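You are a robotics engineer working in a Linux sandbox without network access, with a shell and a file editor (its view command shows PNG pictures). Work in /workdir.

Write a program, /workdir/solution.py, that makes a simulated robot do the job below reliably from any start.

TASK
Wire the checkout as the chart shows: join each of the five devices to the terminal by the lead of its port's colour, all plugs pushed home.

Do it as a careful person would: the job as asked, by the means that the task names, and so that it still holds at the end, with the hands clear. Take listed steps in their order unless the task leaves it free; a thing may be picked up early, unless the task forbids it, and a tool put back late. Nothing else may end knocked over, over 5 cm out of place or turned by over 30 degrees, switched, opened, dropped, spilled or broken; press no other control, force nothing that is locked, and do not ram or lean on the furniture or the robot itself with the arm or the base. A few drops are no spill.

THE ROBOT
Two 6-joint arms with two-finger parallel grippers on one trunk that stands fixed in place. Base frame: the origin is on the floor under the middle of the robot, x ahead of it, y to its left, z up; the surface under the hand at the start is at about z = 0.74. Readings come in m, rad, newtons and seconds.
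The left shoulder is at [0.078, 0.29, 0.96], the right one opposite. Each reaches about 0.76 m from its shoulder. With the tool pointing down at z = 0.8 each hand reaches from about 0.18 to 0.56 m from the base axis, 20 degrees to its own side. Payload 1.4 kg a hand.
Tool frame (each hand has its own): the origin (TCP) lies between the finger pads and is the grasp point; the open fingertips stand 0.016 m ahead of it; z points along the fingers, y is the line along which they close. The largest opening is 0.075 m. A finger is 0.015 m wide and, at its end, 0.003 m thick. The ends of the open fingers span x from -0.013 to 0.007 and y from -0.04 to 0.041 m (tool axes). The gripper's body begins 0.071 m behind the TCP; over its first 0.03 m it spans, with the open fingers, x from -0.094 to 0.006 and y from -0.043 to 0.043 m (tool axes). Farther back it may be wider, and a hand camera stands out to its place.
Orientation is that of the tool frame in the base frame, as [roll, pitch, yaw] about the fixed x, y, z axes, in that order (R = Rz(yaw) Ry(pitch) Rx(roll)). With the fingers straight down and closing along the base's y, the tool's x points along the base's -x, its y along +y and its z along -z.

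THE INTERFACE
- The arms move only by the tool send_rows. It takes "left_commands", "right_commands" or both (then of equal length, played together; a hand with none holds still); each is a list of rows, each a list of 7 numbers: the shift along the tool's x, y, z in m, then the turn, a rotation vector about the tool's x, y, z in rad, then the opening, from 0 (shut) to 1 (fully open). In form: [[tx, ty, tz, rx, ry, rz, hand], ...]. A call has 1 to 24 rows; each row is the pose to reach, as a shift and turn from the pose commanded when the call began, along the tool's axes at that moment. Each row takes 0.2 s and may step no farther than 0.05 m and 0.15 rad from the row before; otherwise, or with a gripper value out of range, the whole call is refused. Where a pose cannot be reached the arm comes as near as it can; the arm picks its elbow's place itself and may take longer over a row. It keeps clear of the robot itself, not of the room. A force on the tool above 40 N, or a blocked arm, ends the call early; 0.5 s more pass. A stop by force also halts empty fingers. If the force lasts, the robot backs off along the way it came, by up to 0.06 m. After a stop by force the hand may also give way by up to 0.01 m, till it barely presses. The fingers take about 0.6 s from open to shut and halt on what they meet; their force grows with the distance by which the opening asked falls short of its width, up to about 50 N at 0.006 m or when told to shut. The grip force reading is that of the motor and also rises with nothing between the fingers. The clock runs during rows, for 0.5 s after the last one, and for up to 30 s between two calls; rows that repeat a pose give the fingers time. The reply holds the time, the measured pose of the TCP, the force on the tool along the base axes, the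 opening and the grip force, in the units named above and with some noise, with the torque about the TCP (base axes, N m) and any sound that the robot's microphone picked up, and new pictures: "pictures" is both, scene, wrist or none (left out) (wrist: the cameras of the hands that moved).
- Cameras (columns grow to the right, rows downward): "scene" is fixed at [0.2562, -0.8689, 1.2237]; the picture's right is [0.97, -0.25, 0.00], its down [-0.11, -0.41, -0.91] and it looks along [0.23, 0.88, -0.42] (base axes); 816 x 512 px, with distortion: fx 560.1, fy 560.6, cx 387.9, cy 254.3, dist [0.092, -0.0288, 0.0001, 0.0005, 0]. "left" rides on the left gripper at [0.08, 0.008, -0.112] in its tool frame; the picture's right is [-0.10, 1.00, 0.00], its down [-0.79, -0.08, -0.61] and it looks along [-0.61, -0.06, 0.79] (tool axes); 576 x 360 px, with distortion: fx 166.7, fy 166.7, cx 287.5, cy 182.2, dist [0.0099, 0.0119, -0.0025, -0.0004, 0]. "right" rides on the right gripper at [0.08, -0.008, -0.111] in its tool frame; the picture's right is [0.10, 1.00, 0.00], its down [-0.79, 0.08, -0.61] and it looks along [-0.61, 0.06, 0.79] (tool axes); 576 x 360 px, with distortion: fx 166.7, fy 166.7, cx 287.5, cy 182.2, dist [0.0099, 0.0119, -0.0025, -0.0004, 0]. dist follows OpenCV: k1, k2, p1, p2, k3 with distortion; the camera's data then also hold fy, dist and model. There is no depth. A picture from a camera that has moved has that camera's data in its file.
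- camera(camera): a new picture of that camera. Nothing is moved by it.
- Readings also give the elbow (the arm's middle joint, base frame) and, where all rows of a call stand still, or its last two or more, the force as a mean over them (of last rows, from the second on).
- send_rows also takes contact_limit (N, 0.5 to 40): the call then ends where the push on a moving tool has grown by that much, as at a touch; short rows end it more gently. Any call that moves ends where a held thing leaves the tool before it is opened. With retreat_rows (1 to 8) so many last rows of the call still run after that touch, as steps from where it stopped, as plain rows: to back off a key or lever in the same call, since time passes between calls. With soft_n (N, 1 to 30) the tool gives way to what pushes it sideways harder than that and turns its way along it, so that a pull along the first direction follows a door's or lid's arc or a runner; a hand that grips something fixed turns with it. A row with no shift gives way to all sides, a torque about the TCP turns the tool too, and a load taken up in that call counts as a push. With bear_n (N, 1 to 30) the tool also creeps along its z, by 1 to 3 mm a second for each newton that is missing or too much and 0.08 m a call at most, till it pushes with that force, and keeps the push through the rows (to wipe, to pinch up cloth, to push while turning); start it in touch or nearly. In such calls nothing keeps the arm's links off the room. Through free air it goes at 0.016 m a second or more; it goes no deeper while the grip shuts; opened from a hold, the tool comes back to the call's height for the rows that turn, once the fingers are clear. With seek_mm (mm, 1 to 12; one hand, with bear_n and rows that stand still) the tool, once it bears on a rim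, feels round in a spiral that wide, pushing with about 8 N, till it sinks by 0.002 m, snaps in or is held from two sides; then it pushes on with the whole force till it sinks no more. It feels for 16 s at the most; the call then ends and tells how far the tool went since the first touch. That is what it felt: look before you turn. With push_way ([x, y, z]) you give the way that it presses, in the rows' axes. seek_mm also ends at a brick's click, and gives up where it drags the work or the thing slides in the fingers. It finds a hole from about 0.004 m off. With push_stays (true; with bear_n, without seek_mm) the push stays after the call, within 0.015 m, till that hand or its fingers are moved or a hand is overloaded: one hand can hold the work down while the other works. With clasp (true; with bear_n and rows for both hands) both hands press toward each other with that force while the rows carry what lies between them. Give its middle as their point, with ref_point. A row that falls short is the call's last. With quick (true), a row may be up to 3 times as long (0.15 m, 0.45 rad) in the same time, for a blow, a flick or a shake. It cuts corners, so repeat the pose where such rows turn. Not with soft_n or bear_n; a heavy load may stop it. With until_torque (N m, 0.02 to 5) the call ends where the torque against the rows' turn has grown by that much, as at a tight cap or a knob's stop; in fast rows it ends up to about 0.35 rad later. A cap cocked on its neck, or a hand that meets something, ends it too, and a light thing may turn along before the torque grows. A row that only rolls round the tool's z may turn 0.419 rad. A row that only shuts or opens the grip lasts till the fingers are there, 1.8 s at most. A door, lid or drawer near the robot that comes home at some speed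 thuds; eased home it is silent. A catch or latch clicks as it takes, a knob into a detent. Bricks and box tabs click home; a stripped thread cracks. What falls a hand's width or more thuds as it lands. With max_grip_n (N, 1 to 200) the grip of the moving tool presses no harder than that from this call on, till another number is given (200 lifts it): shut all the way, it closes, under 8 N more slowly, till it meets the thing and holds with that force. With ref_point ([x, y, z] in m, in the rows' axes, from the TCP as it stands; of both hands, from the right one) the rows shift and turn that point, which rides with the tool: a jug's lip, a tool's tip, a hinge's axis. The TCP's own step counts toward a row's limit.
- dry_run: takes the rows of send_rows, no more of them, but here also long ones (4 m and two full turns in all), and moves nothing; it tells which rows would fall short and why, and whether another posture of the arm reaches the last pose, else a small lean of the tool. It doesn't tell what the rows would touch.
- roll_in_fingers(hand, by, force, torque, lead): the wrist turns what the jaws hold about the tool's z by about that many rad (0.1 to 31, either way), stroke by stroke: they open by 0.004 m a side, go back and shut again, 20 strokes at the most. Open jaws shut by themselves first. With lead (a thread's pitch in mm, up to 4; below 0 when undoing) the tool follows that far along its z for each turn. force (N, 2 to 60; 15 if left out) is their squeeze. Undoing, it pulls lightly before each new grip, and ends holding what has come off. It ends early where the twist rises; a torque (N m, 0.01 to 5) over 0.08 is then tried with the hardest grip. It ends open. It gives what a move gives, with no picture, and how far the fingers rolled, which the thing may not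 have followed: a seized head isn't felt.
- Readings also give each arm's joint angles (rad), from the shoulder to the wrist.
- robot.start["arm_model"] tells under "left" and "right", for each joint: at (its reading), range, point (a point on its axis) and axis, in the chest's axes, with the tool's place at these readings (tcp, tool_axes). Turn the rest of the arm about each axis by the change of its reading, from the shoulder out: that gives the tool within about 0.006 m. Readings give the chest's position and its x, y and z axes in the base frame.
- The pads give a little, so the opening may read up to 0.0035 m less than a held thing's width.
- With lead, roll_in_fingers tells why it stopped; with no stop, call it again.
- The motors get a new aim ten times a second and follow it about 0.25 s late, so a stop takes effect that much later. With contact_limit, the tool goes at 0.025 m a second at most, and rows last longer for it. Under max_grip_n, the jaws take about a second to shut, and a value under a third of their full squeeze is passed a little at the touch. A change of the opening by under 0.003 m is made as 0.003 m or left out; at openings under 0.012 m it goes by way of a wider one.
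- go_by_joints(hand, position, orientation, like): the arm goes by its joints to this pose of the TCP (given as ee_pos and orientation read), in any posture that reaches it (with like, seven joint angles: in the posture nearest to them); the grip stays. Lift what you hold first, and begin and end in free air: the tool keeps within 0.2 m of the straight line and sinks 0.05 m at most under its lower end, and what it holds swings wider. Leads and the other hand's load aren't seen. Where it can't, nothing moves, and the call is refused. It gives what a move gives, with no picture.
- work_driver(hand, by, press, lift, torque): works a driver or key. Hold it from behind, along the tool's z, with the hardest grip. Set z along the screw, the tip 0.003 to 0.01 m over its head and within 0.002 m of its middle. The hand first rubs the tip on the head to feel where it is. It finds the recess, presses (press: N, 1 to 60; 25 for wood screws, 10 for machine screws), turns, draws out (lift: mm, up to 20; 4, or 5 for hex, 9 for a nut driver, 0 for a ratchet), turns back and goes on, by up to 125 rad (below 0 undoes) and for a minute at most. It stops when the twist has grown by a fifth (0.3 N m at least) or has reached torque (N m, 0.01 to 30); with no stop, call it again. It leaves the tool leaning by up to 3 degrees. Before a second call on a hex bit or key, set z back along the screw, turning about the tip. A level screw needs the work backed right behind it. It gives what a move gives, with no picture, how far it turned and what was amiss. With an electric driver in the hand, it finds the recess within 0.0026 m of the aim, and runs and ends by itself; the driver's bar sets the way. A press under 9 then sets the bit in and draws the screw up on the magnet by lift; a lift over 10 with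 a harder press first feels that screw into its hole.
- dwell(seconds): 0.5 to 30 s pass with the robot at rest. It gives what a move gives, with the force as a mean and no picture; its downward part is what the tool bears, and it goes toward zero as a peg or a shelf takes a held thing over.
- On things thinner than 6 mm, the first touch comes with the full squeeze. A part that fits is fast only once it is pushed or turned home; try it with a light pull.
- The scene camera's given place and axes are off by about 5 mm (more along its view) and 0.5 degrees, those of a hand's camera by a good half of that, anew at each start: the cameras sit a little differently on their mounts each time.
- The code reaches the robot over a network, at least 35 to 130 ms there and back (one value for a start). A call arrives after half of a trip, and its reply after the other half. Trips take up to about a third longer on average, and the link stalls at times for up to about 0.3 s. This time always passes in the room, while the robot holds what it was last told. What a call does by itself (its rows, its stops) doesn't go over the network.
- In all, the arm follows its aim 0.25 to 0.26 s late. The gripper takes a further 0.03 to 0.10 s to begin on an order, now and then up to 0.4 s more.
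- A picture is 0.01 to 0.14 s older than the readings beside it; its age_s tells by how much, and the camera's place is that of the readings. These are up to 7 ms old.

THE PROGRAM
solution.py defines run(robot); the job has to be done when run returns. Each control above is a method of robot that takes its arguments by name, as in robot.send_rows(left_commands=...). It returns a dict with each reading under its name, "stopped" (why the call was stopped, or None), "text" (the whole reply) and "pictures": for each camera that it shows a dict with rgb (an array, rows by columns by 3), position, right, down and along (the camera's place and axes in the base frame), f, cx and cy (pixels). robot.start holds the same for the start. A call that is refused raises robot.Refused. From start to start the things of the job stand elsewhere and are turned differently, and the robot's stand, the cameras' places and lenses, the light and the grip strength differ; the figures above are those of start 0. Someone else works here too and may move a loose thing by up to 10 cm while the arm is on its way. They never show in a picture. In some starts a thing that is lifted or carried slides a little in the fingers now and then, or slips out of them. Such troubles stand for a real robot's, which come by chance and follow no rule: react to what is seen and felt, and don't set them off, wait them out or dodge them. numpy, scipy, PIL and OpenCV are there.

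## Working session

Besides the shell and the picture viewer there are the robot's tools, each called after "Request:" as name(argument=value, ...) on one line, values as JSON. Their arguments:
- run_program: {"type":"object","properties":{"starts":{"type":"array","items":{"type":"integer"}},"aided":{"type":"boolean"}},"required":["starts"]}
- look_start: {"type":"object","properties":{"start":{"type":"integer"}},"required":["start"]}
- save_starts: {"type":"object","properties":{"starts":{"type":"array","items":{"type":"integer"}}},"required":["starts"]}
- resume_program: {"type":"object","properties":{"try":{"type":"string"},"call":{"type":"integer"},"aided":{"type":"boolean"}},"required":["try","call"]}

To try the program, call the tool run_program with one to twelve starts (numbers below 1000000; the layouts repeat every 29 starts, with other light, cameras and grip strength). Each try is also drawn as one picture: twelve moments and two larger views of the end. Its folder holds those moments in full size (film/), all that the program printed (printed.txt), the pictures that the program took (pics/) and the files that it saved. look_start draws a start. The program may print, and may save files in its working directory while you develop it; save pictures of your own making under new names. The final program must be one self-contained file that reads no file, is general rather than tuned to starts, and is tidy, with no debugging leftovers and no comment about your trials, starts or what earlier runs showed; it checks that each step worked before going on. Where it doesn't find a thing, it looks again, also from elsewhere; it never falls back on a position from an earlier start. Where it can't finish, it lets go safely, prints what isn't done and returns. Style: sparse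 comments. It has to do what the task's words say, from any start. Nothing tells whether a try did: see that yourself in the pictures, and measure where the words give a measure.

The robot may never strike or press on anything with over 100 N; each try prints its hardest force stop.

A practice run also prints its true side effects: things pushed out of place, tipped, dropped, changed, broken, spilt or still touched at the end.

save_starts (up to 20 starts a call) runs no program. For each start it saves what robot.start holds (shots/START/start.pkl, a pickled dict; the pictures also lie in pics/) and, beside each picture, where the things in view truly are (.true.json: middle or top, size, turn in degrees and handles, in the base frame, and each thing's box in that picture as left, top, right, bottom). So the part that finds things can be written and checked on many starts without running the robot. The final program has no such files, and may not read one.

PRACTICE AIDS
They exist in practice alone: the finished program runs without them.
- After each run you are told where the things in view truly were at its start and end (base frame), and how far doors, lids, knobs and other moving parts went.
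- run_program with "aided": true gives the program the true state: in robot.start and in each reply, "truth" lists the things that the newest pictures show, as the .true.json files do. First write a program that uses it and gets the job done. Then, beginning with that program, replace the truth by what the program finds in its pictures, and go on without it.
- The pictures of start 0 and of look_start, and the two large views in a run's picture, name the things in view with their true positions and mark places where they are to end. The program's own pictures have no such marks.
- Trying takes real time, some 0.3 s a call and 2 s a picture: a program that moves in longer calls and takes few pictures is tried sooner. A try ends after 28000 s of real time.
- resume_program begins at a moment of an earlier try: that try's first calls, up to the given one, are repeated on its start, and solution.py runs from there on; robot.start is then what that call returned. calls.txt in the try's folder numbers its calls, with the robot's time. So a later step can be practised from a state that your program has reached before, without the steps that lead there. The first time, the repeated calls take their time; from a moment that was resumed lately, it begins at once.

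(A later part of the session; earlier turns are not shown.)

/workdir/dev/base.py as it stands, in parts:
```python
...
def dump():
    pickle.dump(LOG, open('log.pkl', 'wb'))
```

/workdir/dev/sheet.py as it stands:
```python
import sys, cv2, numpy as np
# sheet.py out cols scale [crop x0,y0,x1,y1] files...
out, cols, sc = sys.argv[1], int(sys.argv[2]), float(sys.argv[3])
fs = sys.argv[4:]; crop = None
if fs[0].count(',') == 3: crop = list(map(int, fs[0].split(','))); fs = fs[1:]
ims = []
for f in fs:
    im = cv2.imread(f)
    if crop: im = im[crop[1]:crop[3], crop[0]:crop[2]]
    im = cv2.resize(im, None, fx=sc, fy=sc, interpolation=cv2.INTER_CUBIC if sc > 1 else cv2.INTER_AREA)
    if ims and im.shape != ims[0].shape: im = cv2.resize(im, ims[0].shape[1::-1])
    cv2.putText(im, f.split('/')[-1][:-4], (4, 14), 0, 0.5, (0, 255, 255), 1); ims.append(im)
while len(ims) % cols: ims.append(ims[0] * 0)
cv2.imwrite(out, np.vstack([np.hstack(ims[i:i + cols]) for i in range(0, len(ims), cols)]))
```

```bash
cd /workdir; head -c 1200 runs/005_start0/printed.txt; python3 - <<'EOF'
import pickle, numpy as np
np.set_printoptions(precision=1,suppress=True,linewidth=160)
LOG=pickle.load(open('runs/005_start0/log.pkl','rb'))
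S=[r for r in LOG if 'step' in r][:40]
p0=np.array(S[0]['right_ee_pos']); q0=np.array(S[0]['right_joint angles']); c=np.zeros(3)
for r in S:
    c+=np.array(r['step'][0])*r['step'][1]*1.5
    print(c,(np.array(r['right_ee_pos'])-p0)*1000,(np.array(r['right_joint angles'])-q0)*1000,r['right_force'])
print(S[-1]['text'])
EOF
ls runs/005_start0/pics | grep scene
```

```text
{'stopped': None, 'text': 'left hand would fall short: row 1, 2 (row 1: joint 4 at its end (1 is at the shoulder); short by 0.008 m and 0.0 rad; no clear posture reaches the last pose from here)', 'left hand would fall short': 'row 1, 2 (row 1: joint 4 at its end (1 is at the shoulder); short by 0.008 m and 0.0 rad; no clear posture reaches the last pose from here)', 'truth': [{'name': 'blue lead', 'centre': [0.376, 0.122, 0.743], 'corners': [[0.358, 0.066, 0.744], [0.4, 0.072, 0.748], [0.373, 0.177, 0.748], [0.333, 0.162, 0.744]], 'top_z': 0.748}, {'name': 'blue plug', 'centre': [0.398, 0.183, 0.748], 'size': [0.018, 0.016, 0.054], 'yaw': -76.0, 'tilt': 90, 'foot_top_z': [0.74, 0.756]}, {'name': 'blue plug', 'centre': [0.425, 0.079, 0.748], 'size': [0.018, 0.016, 0.054], 'yaw': -75.0, 'tilt': 90, 'foot_top_z': [0.74, 0.756]}, {'name': 'red lead', 'centre': [0.451, -0.019, 0.743], 'corners': [[0.419, -0.068, 0.744], [0.461, -0.073, 0.748], [0.463, 0.035, 0.748], [0.42, 0.031, 0.744]], 'top_z': 0.748}, {'name': 'red plug', 'centre': [0.487, 0.035, 0.748], 'size': [0.018, 0.016, 0.05], 'yaw': -91.0, 'tilt': 90, 'foot_top_z': [0.74, 0.756]}, {'name': 'red plug', 'centre': [0.486, -0.0[0.  1.5 0. ] [0. 0. 0.] [0. 0. 0. 0. 0. 0. 0.] [1.4, 1.4, -0.7]
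[0. 3. 0.] [-0.4  0.6  0. ] [2. 0. 0. 0. 0. 0. 0.] [1.1, 0.0, -0.9]
[0.  4.5 0. ] [-0.8  1.9  0. ] [6. 0. 0. 0. 1. 0. 2.] [0.5, -0.8, -1.8]
[0. 6. 0.] [-0.8  2.  -0.1] [6. 0. 0. 0. 0. 0. 2.] [0.5, -0.3, -1.7]
[0.  7.5 0. ] [-0.9  2.4  0.3] [ 6.  0.  0. -2.  0.  0.  2.] [-1.3, -1.9, -0.8]
[0. 9. 0.] [-1.2  5.   0.4] [13.  0.  0. -4.  0.  0.  7.] [-2.9, -1.4, 0.4]
[0.  7.5 0. ] [-1.   4.8  0.5] [13.  0.  0. -4.  0.  0.  5.] [-1.9, -0.6, -0.4]
[0. 6. 0.] [-0.7  4.2  0.5] [ 9.  0.  0. -4.  0.  0.  5.] [-0.8, -0.8, -1.8]
[0.  4.5 0. ] [-0.5  3.1  0.7] [ 7.  0.  0. -4.  0.  0.  5.] [0.6, 0.8, -0.2]
[0. 3. 0.] [-0.4  2.8  0.7] [ 6.  0.  0. -4.  0.  0.  5.] [1.5, 1.8, -1.3]
[0.  1.5 0. ] [-0.1  2.2  0.5] [ 4.  0.  0. -2.  0.  0.  4.] [3.1, 2.5, -0.5]
[0. 0. 0.] [-0.2  0.1 -0.2] [ 0.  0.  0.  0. -2. -2.  0.] [2.9, 2.1, -0.7]
[ 0.  -1.5  0. ] [ 0.3 -2.  -0.2] [-5. -2.  0.  2. -2. -3. -5.] [3.4, 3.1, -1.1]
[ 0. -3.  0.] [-0.2 -3.5 -0.8] [-10.  -4.   0.   7.  -6.  -7.  -7.] [3.6, 1.8, -1.2]
[ 0.  -4.5  0. ] [ 0.6 -4.4 -0.6] [-12.  -4.   0.   7.  -9.  -9. -10.] [3.0, 3.1, -1.6]
[ 0. -6.  0.] [ 0.2 -5.9  0.1] [-15.  -7.   0.  10.  -9. -10. -14.] [3.0, 3.3, -1.1]
[ 0.  -4.5  0. ] [-0.3 -5.4 -0.2] [-14.  -7.   0.  12.  -9.  -9. -12.] [2.9, 2.3, -0.2]
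[ 0. -3.  0.] [-0.3 -5.4 -0.3] [-14.  -7.   0.  12.  -9. -10. -12.] [-1.0, 0.7, -0.8]
[ 0.  -1.5  0. ] [-0.8 -4.1 -0.4] [-10.  -7.   0.  12.  -9.  -9. -12.] [0.9, 0.2, -0.4]
[0. 0. 0.] [-0.9 -3.8 -0.5] [-10.  -7.   0.  12.  -9.  -9. -12.] [-0.9, 0.0, -0.5]
[0.  0.  1.5] [-0.9 -3.7 -0.1] [-10.  -7.   0.  12.  -9.  -9. -12.] [0.8, -0.1, -2.6]
[0. 0. 3.] [-1.  -3.9  0. ] [-10.  -9.   0.  12.  -7.  -9. -12.] [1.2, -0.6, -1.4]
[0.  0.  4.5] [-1.9 -4.1  0.3] [-10. -11.   0.  12.  -2.  -9. -12.] [0.5, -0.4, -2.2]
[0. 0. 6.] [-2.7 -4.1  0.7] [ -8. -12.   0.  10.   5.  -9. -12.] [0.9, -0.4, -2.5]
[0.  0.  7.5] [-2.6 -4.2  2.5] [ -8. -17.   0.   9.   8.  -9. -12.] [-0.8, -1.0, -3.3]
[0. 0. 9.] [-2.9 -4.2  4.2] [ -8. -21.   0.   9.  15.  -9. -12.] [0.3, -1.2, -3.2]
[0.  0.  7.5] [-2.5 -4.   4.3] [ -8. -21.   0.   7.  13.  -9. -12.] [-0.5, -1.4, -1.6]
[0. 0. 6.] [-2.5 -3.9  4.4] [ -8. -21.   0.   7.  13.  -9. -12.] [0.5, -1.2, -1.6]
[0.  0.  4.5] [-2.  -3.6  4.5] [ -8. -21.   0.   7.  13.  -9. -12.] [-0.3, -1.2, -0.2]
[0. 0. 3.] [-1.6 -3.4  4.6] [ -8. -21.   0.   7.  10.  -9. -12.] [-0.5, -0.7, 0.0]
[0.  0.  1.5] [-0.3 -2.9  4.8] [ -8. -19.   0.   7.   3.  -9. -12.] [0.2, -1.6, 0.7]
[0. 0. 0.] [ 0.3 -2.4  5. ] [ -8. -19.   0.   7.  -2.  -9. -10.] [0.5, -0.9, 1.6]
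[ 0.   0.  -1.5] [ 1.7 -2.   5.3] [ -8. -19.   0.   9.  -9.  -9. -12.] [-1.0, -0.1, 1.7]
[ 0.  0. -3.] [ 2.2 -1.8  4.1] [ -8. -14.   0.   9. -13.  -9. -12.] [0.2, -0.6, 2.4]
[ 0.   0.  -4.5] [ 2.8 -1.5  2.8] [ -8. -11.   0.   9. -18.  -9. -10.] [1.3, 0.0, 0.7]
[ 0.  0. -6.] [ 3.  -1.2  2.6] [ -8.  -9.   0.   9. -21.  -9. -10.] [0.3, -0.1, 1.9]
[ 0.   0.  -4.5] [ 3.  -1.2  2.6] [ -8.  -9.   0.   9. -21.  -9. -10.] [0.0, -1.7, 1.4]
[ 0.  0. -3.] [ 3.  -1.1  2.6] [ -8.  -9.   0.   9. -21.  -9. -10.] [-1.2, -1.0, 1.1]
[ 0.   0.  -1.5] [ 2.8 -1.2  2.7] [ -8.  -9.   0.   9. -20.  -9. -10.] [0.2, -0.2, 0.2]
[0. 0. 0.] [ 2.4 -1.3  2.7] [ -8. -11.   0.   9. -18.  -9. -10.] [1.4, 0.1, -1.0]
t: 98.8
left_ee_pos: [0.2999, 0.35, 0.9907]
left_orientation: [3.138, -0.002, -3.138]
left_force: [-0.6, -0.1, 0.5]
left_wrist_torque: [0.03, 0.01, 0.05]
left_opening: 0.0751
left_gripper_force: 0.0
left_joint angles: [-0.173, 0.063, 0.0, 1.719, 1.36, 1.574, -0.169]
left_elbow: [0.0961, 0.306, 1.2232]
right_ee_pos: [0.4418, -0.1518, 0.8223]
right_orientation: [3.133, 0.614, 3.138]
right_force: [1.4, 0.1, -1.0]
right_wrist_torque: [0.01, -0.01, 0.01]
right_opening: 0.022
right_gripper_force: 0.0
right_joint angles: [0.428, 0.38, 0.0, 2.114, 0.075, 1.806, 0.36]
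right_elbow: [0.167, -0.251, 1.2051]
right joints allow a turn about the tool's z of: [1.745, -2.443]
chest position: [0.0001, 0.0, 0.96]
chest axes: [[1.0, 0.0, 0.0], [0.0, 1.0, 0.0], [0.0, 0.0, 1.0]]
000_scene.json
000_scene.png
041_scene.json
041_scene.png
148_scene.json
148_scene.png
```

```bash
cd /workdir; P=runs/005_start0/pics; ls $P/*right.png | head -30 | tr '\n' ' '; python3 dev/sheet.py tmp/a.png 3 1 $(ls $P/*right.png | sed -n '2,10p'); python3 dev/sheet.py tmp/b.png 1 2 250,100,650,420 $P/041_scene.png
```

```text
runs/005_start0/pics/000_right.png runs/005_start0/pics/005_right.png runs/005_start0/pics/007_right.png runs/005_start0/pics/008_right.png runs/005_start0/pics/009_right.png runs/005_start0/pics/011_right.png runs/005_start0/pics/012_right.png runs/005_start0/pics/013_right.png runs/005_start0/pics/015_right.png runs/005_start0/pics/016_right.png runs/005_start0/pics/017_right.png runs/005_start0/pics/019_right.png runs/005_start0/pics/020_right.png runs/005_start0/pics/021_right.png runs/005_start0/pics/023_right.png runs/005_start0/pics/024_right.png runs/005_start0/pics/025_right.png runs/005_start0/pics/027_right.png runs/005_start0/pics/028_right.png runs/005_start0/pics/029_right.png runs/005_start0/pics/031_right.png runs/005_start0/pics/032_right.png runs/005_start0/pics/033_right.png runs/005_start0/pics/035_right.png runs/005_start0/pics/036_right.png runs/005_start0/pics/037_right.png runs/005_start0/pics/038_right.png runs/005_start0/pics/041_right.png 
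```

View /workdir/tmp/a.png

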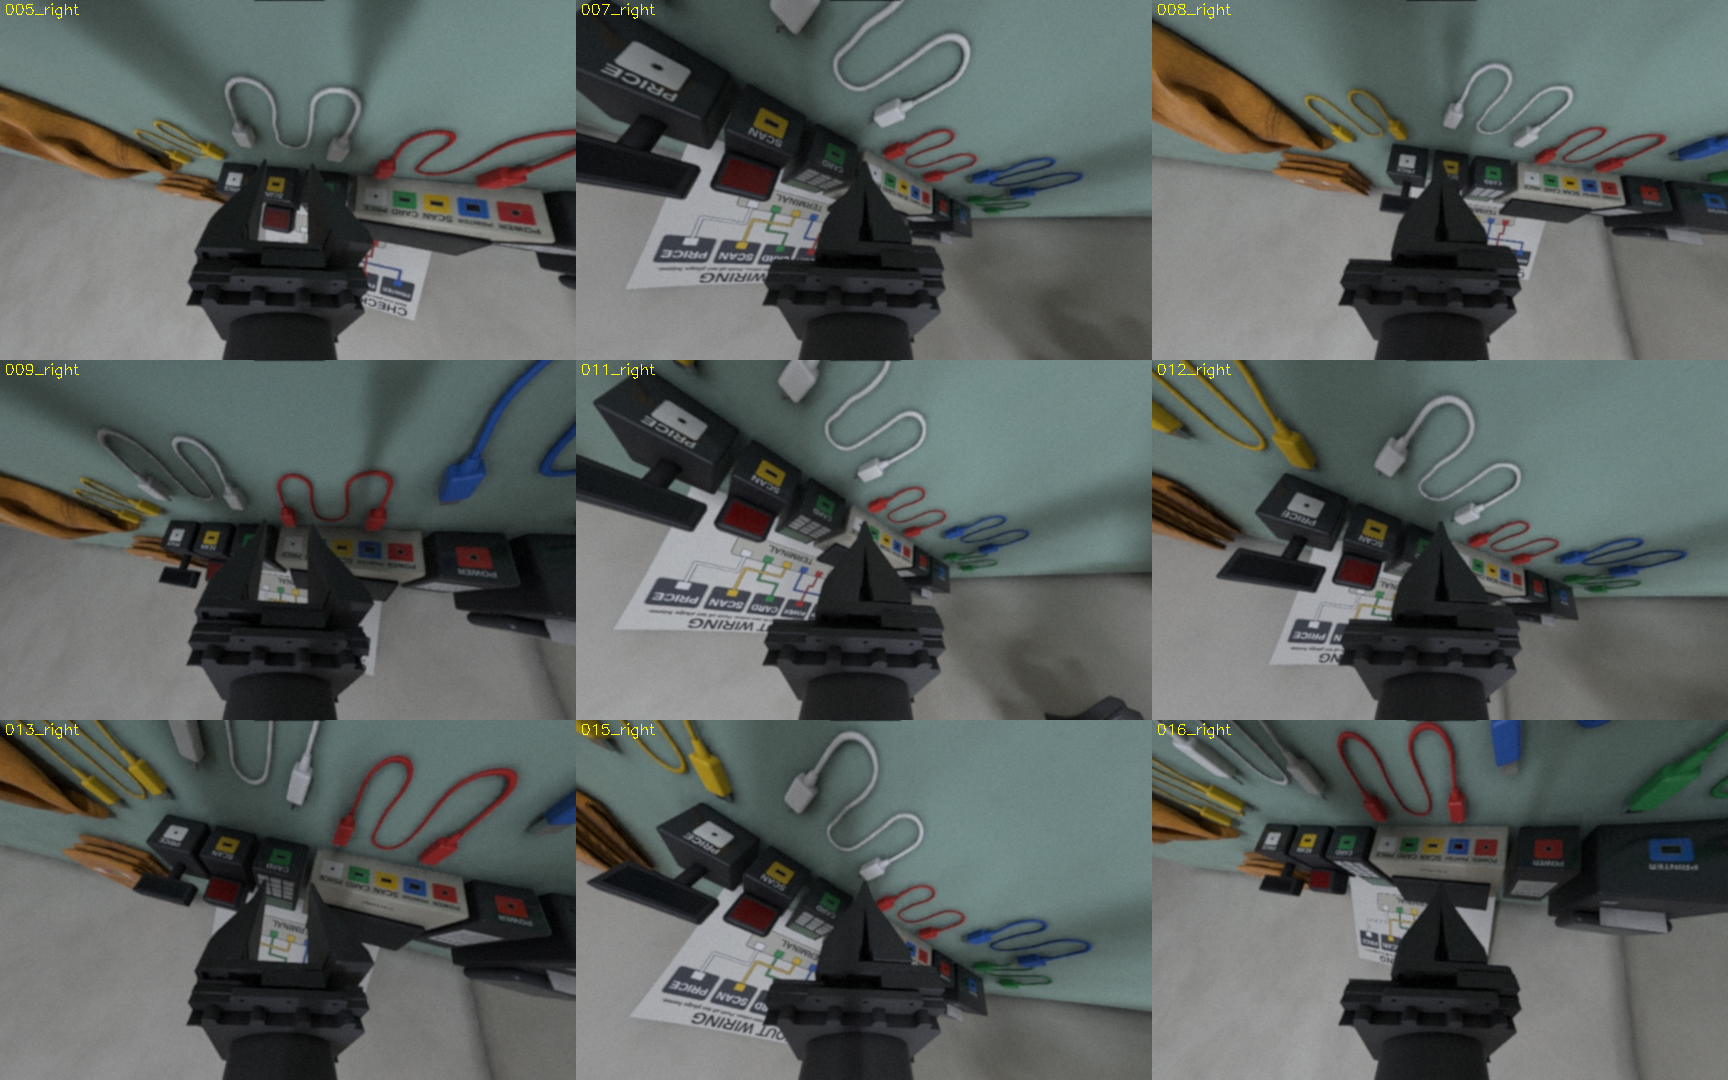

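View /workdir/tmp/b.png

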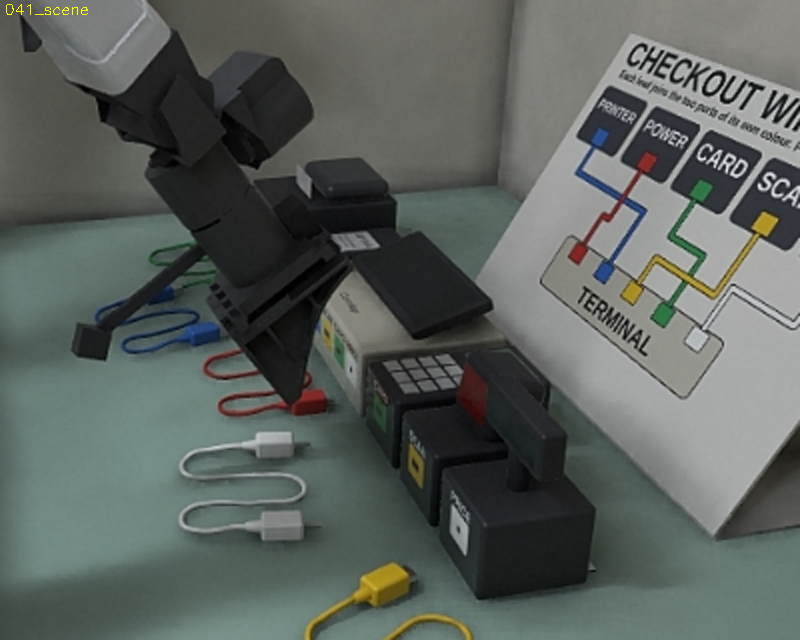

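```bash
cd /workdir; cat > dev/vis0.py <<'EOF'
import pickle, numpy as np, cv2
from scipy.optimize import least_squares
from scipy.spatial.transform import Rotation as Rot
from scipy import ndimage as ndi
np.set_printoptions(precision=4,suppress=True,linewidth=170)
def rv(w): return Rot.from_rotvec(w).as_matrix()
def rotm(rpy): return Rot.from_euler('xyz', rpy).as_matrix()
def lens(p,x):
    z=np.maximum(x[...,2],1e-3); a=x[...,0]/z; b=x[...,1]/z; r2=a*a+b*b
    k1,k2,p1,p2,k3=p['dist']; g=1+k1*r2+k2*r2*r2
    return np.stack([p['f']*(a*g+2*p1*a*b+p2*(r2+2*a*a))+p['cx'],p['fy']*(b*g+p1*(r2+2*b*b)+2*p2*a*b)+p['cy']],-1)
def proj(p,X,R,c): return lens(p,(X-c)@R)
def campose(p): return np.array([p['right'],p['down'],p['along']]).T,np.array(p['position'])
def views(f):
    L=pickle.load(open(f,'rb')); out=[]
    for r in L[2:]:
        for k,p in r.get('pictures',{}).items():
            if k!='scene': out.append((k,p,r))
    return L[0],out
def sample(p,R,c,X):
    u=proj(p,X,R,c).astype(np.float32)
    return cv2.remap(p['rgb'],u[...,0],u[...,1],cv2.INTER_CUBIC)
COL='brrbygwgyw'
def blobs(p):
    im=p['rgb'].astype(float); s=im.sum(2)+30
    R,G,B=[im[...,j]/s for j in range(3)]
    ms={'r':R-np.maximum(G,B)>0.2,'g':G-np.maximum(R,B)>0.11,'b':B-np.maximum(R,G)>0.11,'y':(np.minimum(R,G)-B>0.2)&(G>0.7*R)}
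    out=[]
    for c,m in ms.items():
        f=ndi.binary_fill_holes(m); lab,n=ndi.label(f)
        for j,sl in enumerate(ndi.find_objects(lab)):
            mm=lab[sl]==j+1; a=mm.sum()
            if a>25 and a<3000:
                cy,cx=ndi.center_of_mass(mm); cy+=sl[0].start; cx+=sl[1].start
                if im[int(cy+.5),int(cx+.5)].max()<0.75*np.median(im[sl][mm].max(1)): out.append((c,cx,cy,a))
    return out
EOF
cat > dev/t1.py <<'EOF'
from vis0 import *
st,V=views('runs/005_start0/log.pkl')
Y=np.array([.2417,.1386,.067,.0303,-.006,-.0433,-.0795,-.1536,-.2343,-.3142])
P=np.c_[np.full(10,.527),Y,np.full(10,.772)]
out=[]
for k,p,r in V[:1]+V[6:7]+V[8:9]+V[28:34]:
    R,c=campose(p); e=[-0.0849,0.0279,0.0239,0.0004,-0.0085,-0.0008] if k=='right' else [0.0492,-0.0053,-0.1026,-0.0004,0.0085,0.0008]
    e=np.array(e); R=rv(e[:3])@R; c=c+e[3:]
    B=blobs(p); 
    for gate in (25,8,3):
        u=proj(p,P,R,c); m=[]
        for b in B:
            d=[np.hypot(*(u[i]-b[1:3])) if COL[i]==b[0] else 1e9 for i in range(10)]
            if min(d)<gate: m.append((np.argmin(d),b[1:3]))
        I=[a for a,b in m]; U=np.array([b for a,b in m])
        s=least_squares(lambda x:np.r_[(proj(p,P[I],rv(x[:3])@R,c+x[3:])-U).ravel()/0.4,x[:3]/.03,x[3:]/.005],np.zeros(6),loss='soft_l1')
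        R=rv(s.x[:3])@R; c=c+s.x[3:]
    yy,zz=np.meshgrid(np.arange(.31,-.37,-.0004),np.arange(.815,.735,-.0004))
    out.append(sample(p,R,c,np.stack([yy*0+.527,yy,zz],-1)))
cv2.imwrite('tmp/a.png',cv2.convertScaleAbs(np.vstack(out[1:7])[...,::-1],alpha=1.4))
EOF
python3 dev/t1.py
```

```text
(no output)
```

View /workdir/tmp/a.png

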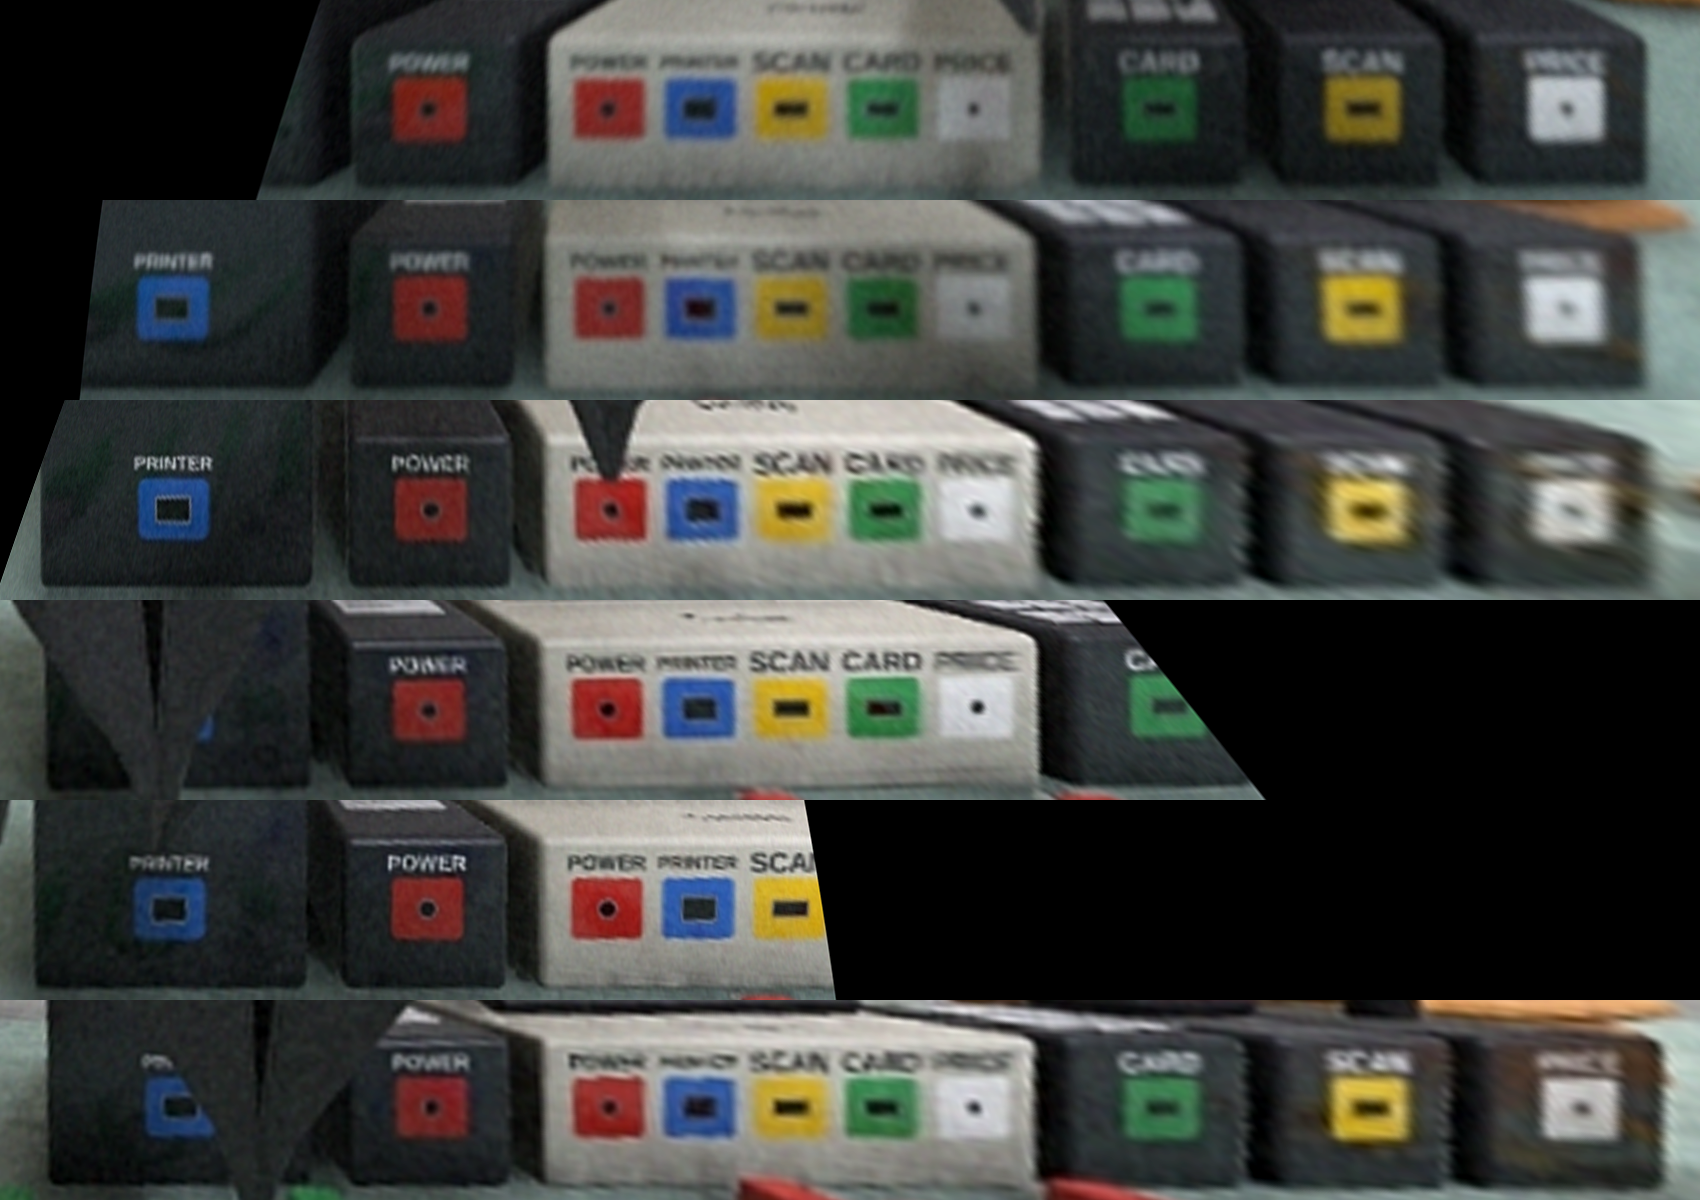

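```bash
cd /workdir; cat >> dev/vis0.py <<'EOF'
HOLE={'b':(.0062,.0046),'y':(.0065,.0027),'g':(.0065,.0027),'r':(.003,.003),'w':(.0021,.0021)}
from scipy.special import erf
def plate(p,R,c,P,u,col,reach=0.006,st=0.0005):
    up=np.array([0,0,1.]); n=int(round(reach/st)); a,b=34,28
    gy,gz=np.meshgrid(np.arange(-a-n,a+n+1)*st,np.arange(-b-n,b+n+1)*st)
    X=P+gy[...,None]*u+gz[...,None]*up
    if ((X-c)@R)[...,2].min()<0.02: return None
    uv=proj(p,X,R,c); h,w=p['rgb'].shape[:2]; q=uv[n:-n,n:-n]
    if q.min()<1 or q[...,0].max()>w-2 or q[...,1].max()>h-2: return None
    im=cv2.remap(p['rgb'].astype(np.float32),uv[...,0].astype(np.float32),uv[...,1].astype(np.float32),cv2.INTER_LINEAR,borderMode=cv2.BORDER_REPLICATE)
    J=np.array([uv[b+n,a+n+1]-uv[b+n,a+n],uv[b+n+1,a+n]-uv[b+n,a+n]]).T/st
    sy,sz=np.linalg.norm(np.linalg.inv(J),axis=1)*0.9*2**.5
    y,z=gy[n:-n,n:-n],gz[n:-n,n:-n]
    box=lambda wy,wz:(erf((y+wy)/sy)-erf((y-wy)/sy))*(erf((z+wz)/sz)-erf((z-wz)/sz))/4
    A=np.stack([y*0+1,box(.014,.012),box(*HOLE[col])],-1).reshape(-1,3)
    Q,T=np.linalg.qr(A); Q=Q.reshape(*y.shape,3).astype(np.float32)
    cor=np.array([[cv2.matchTemplate(im[...,k].copy(),Q[...,j].copy(),cv2.TM_CCORR) for k in range(3)] for j in range(3)])
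    tot=cv2.matchTemplate((im*im).sum(2),np.ones(y.shape,np.float32),cv2.TM_CCORR)-(cor[0]**2).sum(0)
    ex=(cor[1:]**2).sum((0,1))
    s=ex/(tot+1e-6); i,j=np.unravel_index(s.argmax(),s.shape)
    if not(0<i<2*n and 0<j<2*n): return None
    par=lambda l,m,r:0.5*(l-r)/(l-2*m+r)
    dz=(i-n+par(*s[i-1:i+2,j]))*st; dy=(j-n+par(*s[i,j-1:j+2]))*st
    co=np.linalg.solve(T,cor[:,:,i,j])
    return proj(p,P+dy*u+dz*up,R,c),s[i,j],np.cumsum(co,0),np.linalg.norm(J,axis=0)/1000
EOF
cat > dev/t2.py <<'EOF'
from vis0 import *
import sys
f=sys.argv[1]
st,V=views(f+'/log.pkl')
Y=np.array([.2417,.1386,.067,.0303,-.006,-.0433,-.0795,-.1536,-.2343,-.3142]); Y=(Y+.006)*.988-.006
P=np.c_[np.full(10,.527),Y,np.full(10,.77)]
OUT=[]; E={}
for k,p,r in V:
    R0,c0=campose(p); B=blobs(p); best=None
    for tr in range(60):
        if k in E and tr==0: e=E[k]
        else: e=np.r_[np.random.randn(3)*.05,np.random.randn(3)*.005]
        R=rv(e[:3])@R0; c=c0+e[3:]; ok=True
        for gate in (25,8,3):
            u=proj(p,P,R,c); m=[]
            for b in B:
                d=[np.hypot(*(u[i]-b[1:3])) if COL[i]==b[0] else 1e9 for i in range(10)]
                if min(d)<gate: m.append((np.argmin(d),b[1:3]))
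            if len(m)<3: ok=False; break
            I=[a for a,b in m]; U=np.array([b for a,b in m])
            s=least_squares(lambda x:np.r_[(proj(p,P[I],rv(x[:3])@R0,c0+x[3:])-U).ravel()/0.4,x[:3]/.05,x[3:]/.008],e,loss='soft_l1'); e=s.x
            R=rv(e[:3])@R0; c=c0+e[3:]
        if ok and len(m)>=min(4,len(B)): best=e; break
    if best is None: print('none',len(B)); continue
    E[k]=e
    ms={i:plate(p,R,c,P[i],np.array([0,1.,0]),COL[i]) for i in range(10)}
    ms={i:m for i,m in ms.items() if m is not None}
    print(k,np.round(e,3),' '.join(f'{i}:{m[1]:.2f}' for i,m in ms.items()))
    OUT.append((k,{a:b for a,b in p.items() if a!='rgb'},{a:b for a,b in r.items() if a!='pictures'},ms,e))
pickle.dump((st['arm_model'],OUT),open(f+'/meas.pkl','wb'))
EOF
python3 dev/t2.py runs/005_start0 | head -40; python3 dev/t2.py runs/005_start4 | tail -3
```

```text
right [-0.095  0.017  0.037  0.007 -0.014 -0.003] 2:0.95 3:0.95 4:0.89 5:0.90 6:0.33 8:0.86 9:0.95
right [-0.091 -0.005  0.022  0.006 -0.005 -0.002] 0:0.23 1:0.54 2:0.94 3:0.95 4:0.87 5:0.95 7:0.60 8:0.89 9:0.93
right [-0.089  0.023  0.019  0.001 -0.008 -0.002] 1:0.66 2:0.94 3:0.95 4:0.91 5:0.96 6:0.77 7:0.66 8:0.71 9:0.95
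right [-0.103  0.009  0.045  0.007 -0.013 -0.003] 1:0.85 2:0.77 3:0.88 4:0.61 5:0.39 6:0.67 8:0.87 9:0.94
right [-0.09  -0.008  0.031  0.007 -0.007 -0.003] 0:0.31 1:0.66 2:0.93 3:0.95 4:0.89 5:0.26 7:0.48 8:0.88 9:0.93
right [-0.094 -0.001  0.027  0.004 -0.004 -0.001] 0:0.36 1:0.58 2:0.93 3:0.95 4:0.87 5:0.94 7:0.24 8:0.87 9:0.91
right [-0.1    0.003  0.033  0.004 -0.01  -0.003] 1:0.88 2:0.95 3:0.95 4:0.92 5:0.91 6:0.80 7:0.74 8:0.87 9:0.95
right [-0.092 -0.011  0.044  0.007 -0.007 -0.002] 0:0.42 1:0.67 2:0.92 3:0.37 4:0.11 7:0.51 8:0.88 9:0.94
right [-0.106  0.003  0.039  0.007 -0.012 -0.005] 0:0.89 1:0.90 2:0.97 3:0.94 4:0.85 5:0.92 6:0.68 7:0.71 8:0.84 9:0.94
right [-0.093 -0.012  0.044  0.008 -0.009 -0.002] 0:0.62 1:0.07 2:0.19 3:0.86 4:0.90 5:0.35 7:0.63 8:0.89
right [-0.095 -0.004  0.043  0.007 -0.009 -0.002] 0:0.66 1:0.76 2:0.94 3:0.37 4:0.12 5:0.21 7:0.58 8:0.88 9:0.95
right [-0.101  0.011  0.045  0.006 -0.012 -0.006] 1:0.83 2:0.90 3:0.95 4:0.80 5:0.85 6:0.78 7:0.60 8:0.84 9:0.92
right [-0.099  0.008  0.03   0.005 -0.007 -0.004] 0:0.69 1:0.80 2:0.94 3:0.95 4:0.90 5:0.65 6:0.85 7:0.74 8:0.88 9:0.96
right [-0.086  0.014  0.025 -0.    -0.005 -0.001] 0:0.30 1:0.50 2:0.94 3:0.95 4:0.88 5:0.95 6:0.82 7:0.64 9:0.94
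right [-0.092 -0.018  0.042  0.006 -0.008 -0.002] 0:0.46 1:0.74 2:0.94 3:0.95 4:0.82 5:0.49 6:0.75 7:0.71 8:0.88
none 2
right [-0.096 -0.01   0.031  0.007 -0.007 -0.003] 0:0.74 1:0.84 2:0.94 3:0.95 4:0.87 5:0.93 6:0.57 7:0.68
right [-0.081  0.009  0.042  0.007 -0.004 -0.006] 1:0.58 2:0.95 3:0.95 4:0.88 5:0.95 6:0.78 7:0.73 8:0.88 9:0.94
right [-0.104  0.011  0.049  0.007 -0.013 -0.006] 1:0.90 2:0.95 3:0.93 4:0.90 5:0.93 6:0.55 7:0.63 8:0.84 9:0.94
right [-0.084  0.019  0.054  0.007 -0.016 -0.006] 3:0.94 4:0.90 5:0.95 6:0.82 7:0.65 8:0.87 9:0.94
right [-0.098 -0.007  0.029  0.007 -0.008 -0.003] 0:0.78 1:0.80 2:0.95 3:0.95 4:0.70 5:0.71 6:0.73 7:0.68 8:0.89 9:0.94
right [-0.087  0.019  0.034  0.007 -0.005 -0.004] 0:0.51 1:0.53 2:0.93 3:0.94 4:0.88 5:0.95 6:0.83 8:0.82
right [-0.083  0.019  0.03   0.014 -0.004 -0.006] 0:0.52 1:0.55 2:0.92 3:0.94 4:0.89 5:0.95 6:0.81 7:0.63 8:0.41
right [-0.083  0.018  0.014 -0.    -0.006 -0.002] 0:0.30 1:0.47 2:0.93 3:0.95 4:0.84 5:0.95 6:0.80 7:0.70 9:0.92
right [-0.091 -0.005  0.031  0.009 -0.007 -0.003] 0:0.34 1:0.67 2:0.25 5:0.86 7:0.71 8:0.89
right [-0.105 -0.007  0.03   0.007 -0.006 -0.002] 0:0.85 2:0.21 3:0.95 4:0.89 5:0.91 6:0.64 7:0.70
right [-0.092  0.012  0.039  0.007 -0.011 -0.004] 1:0.70 2:0.95 3:0.95 4:0.90 5:0.95 6:0.68 7:0.54 8:0.88 9:0.94
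none 2
left [ 0.025 -0.011 -0.083  0.006  0.003 -0.003] 0:0.85 1:0.91 2:0.82 3:0.91 4:0.89 5:0.93 6:0.77 7:0.73 8:0.83 9:0.90
left [ 0.007  0.015 -0.11   0.006  0.006 -0.005] 0:0.08 1:0.91 2:0.93 3:0.93 4:0.89 5:0.89 6:0.83
left [ 0.04   0.03  -0.076 -0.003  0.003 -0.002] 0:0.82 1:0.91 2:0.93 3:0.93
left [ 0.036  0.005 -0.099  0.011  0.002 -0.003] 0:0.54 1:0.89 2:0.90 3:0.92 4:0.90 5:0.91 6:0.79 7:0.79 8:0.87
left [ 0.034  0.008 -0.083  0.002  0.004 -0.003] 0:0.90 1:0.90 2:0.70 3:0.89 4:0.91 5:0.93 6:0.82 7:0.82 8:0.90 9:0.92
left [ 0.028  0.011 -0.081  0.001  0.002 -0.002] 0:0.89 1:0.34 2:0.37 5:0.88 6:0.81 7:0.81 8:0.91 9:0.94
none 4
left [ 0.017 -0.021 -0.079  0.01   0.002 -0.002] 0:0.88 1:0.89 2:0.92 4:0.69 5:0.90 6:0.64 7:0.68 8:0.71 9:0.88
left [ 0.035  0.021 -0.082  0.001  0.004 -0.003] 0:0.82 1:0.86 3:0.44 4:0.83 6:0.22 7:0.83 8:0.93 9:0.95
left [ 0.046  0.013 -0.079 -0.001  0.001 -0.001] 0:0.91 1:0.91 2:0.94 3:0.92 4:0.91 5:0.92 6:0.80 7:0.83 8:0.93
left [ 0.055  0.029 -0.074  0.001  0.003 -0.003] 0:0.79 1:0.88 2:0.91 3:0.87 4:0.48 5:0.27 6:0.66 7:0.86 8:0.92 9:0.95
left [ 0.035  0.005 -0.09   0.003  0.004 -0.002] 0:0.84 1:0.89 2:0.13 3:0.55 4:0.90 5:0.92 6:0.75 7:0.81 8:0.87 9:0.93
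left [ 0.019  0.021  0.002  0.003 -0.009 -0.004] 0:0.82 1:0.86 2:0.92 3:0.94 4:0.90 5:0.90 6:0.76 7:0.53 8:0.88
left [ 0.029  0.01   0.004  0.003 -0.009 -0.005] 0:0.91 1:0.88 2:0.95 3:0.95 4:0.87 5:0.95 6:0.70 7:0.53 8:0.79 9:0.92
left [ 0.028  0.019  0.003  0.005 -0.006 -0.004] 0:0.93 1:0.64 2:0.94 3:0.94 4:0.92 5:0.93 6:0.76 7:0.71
```

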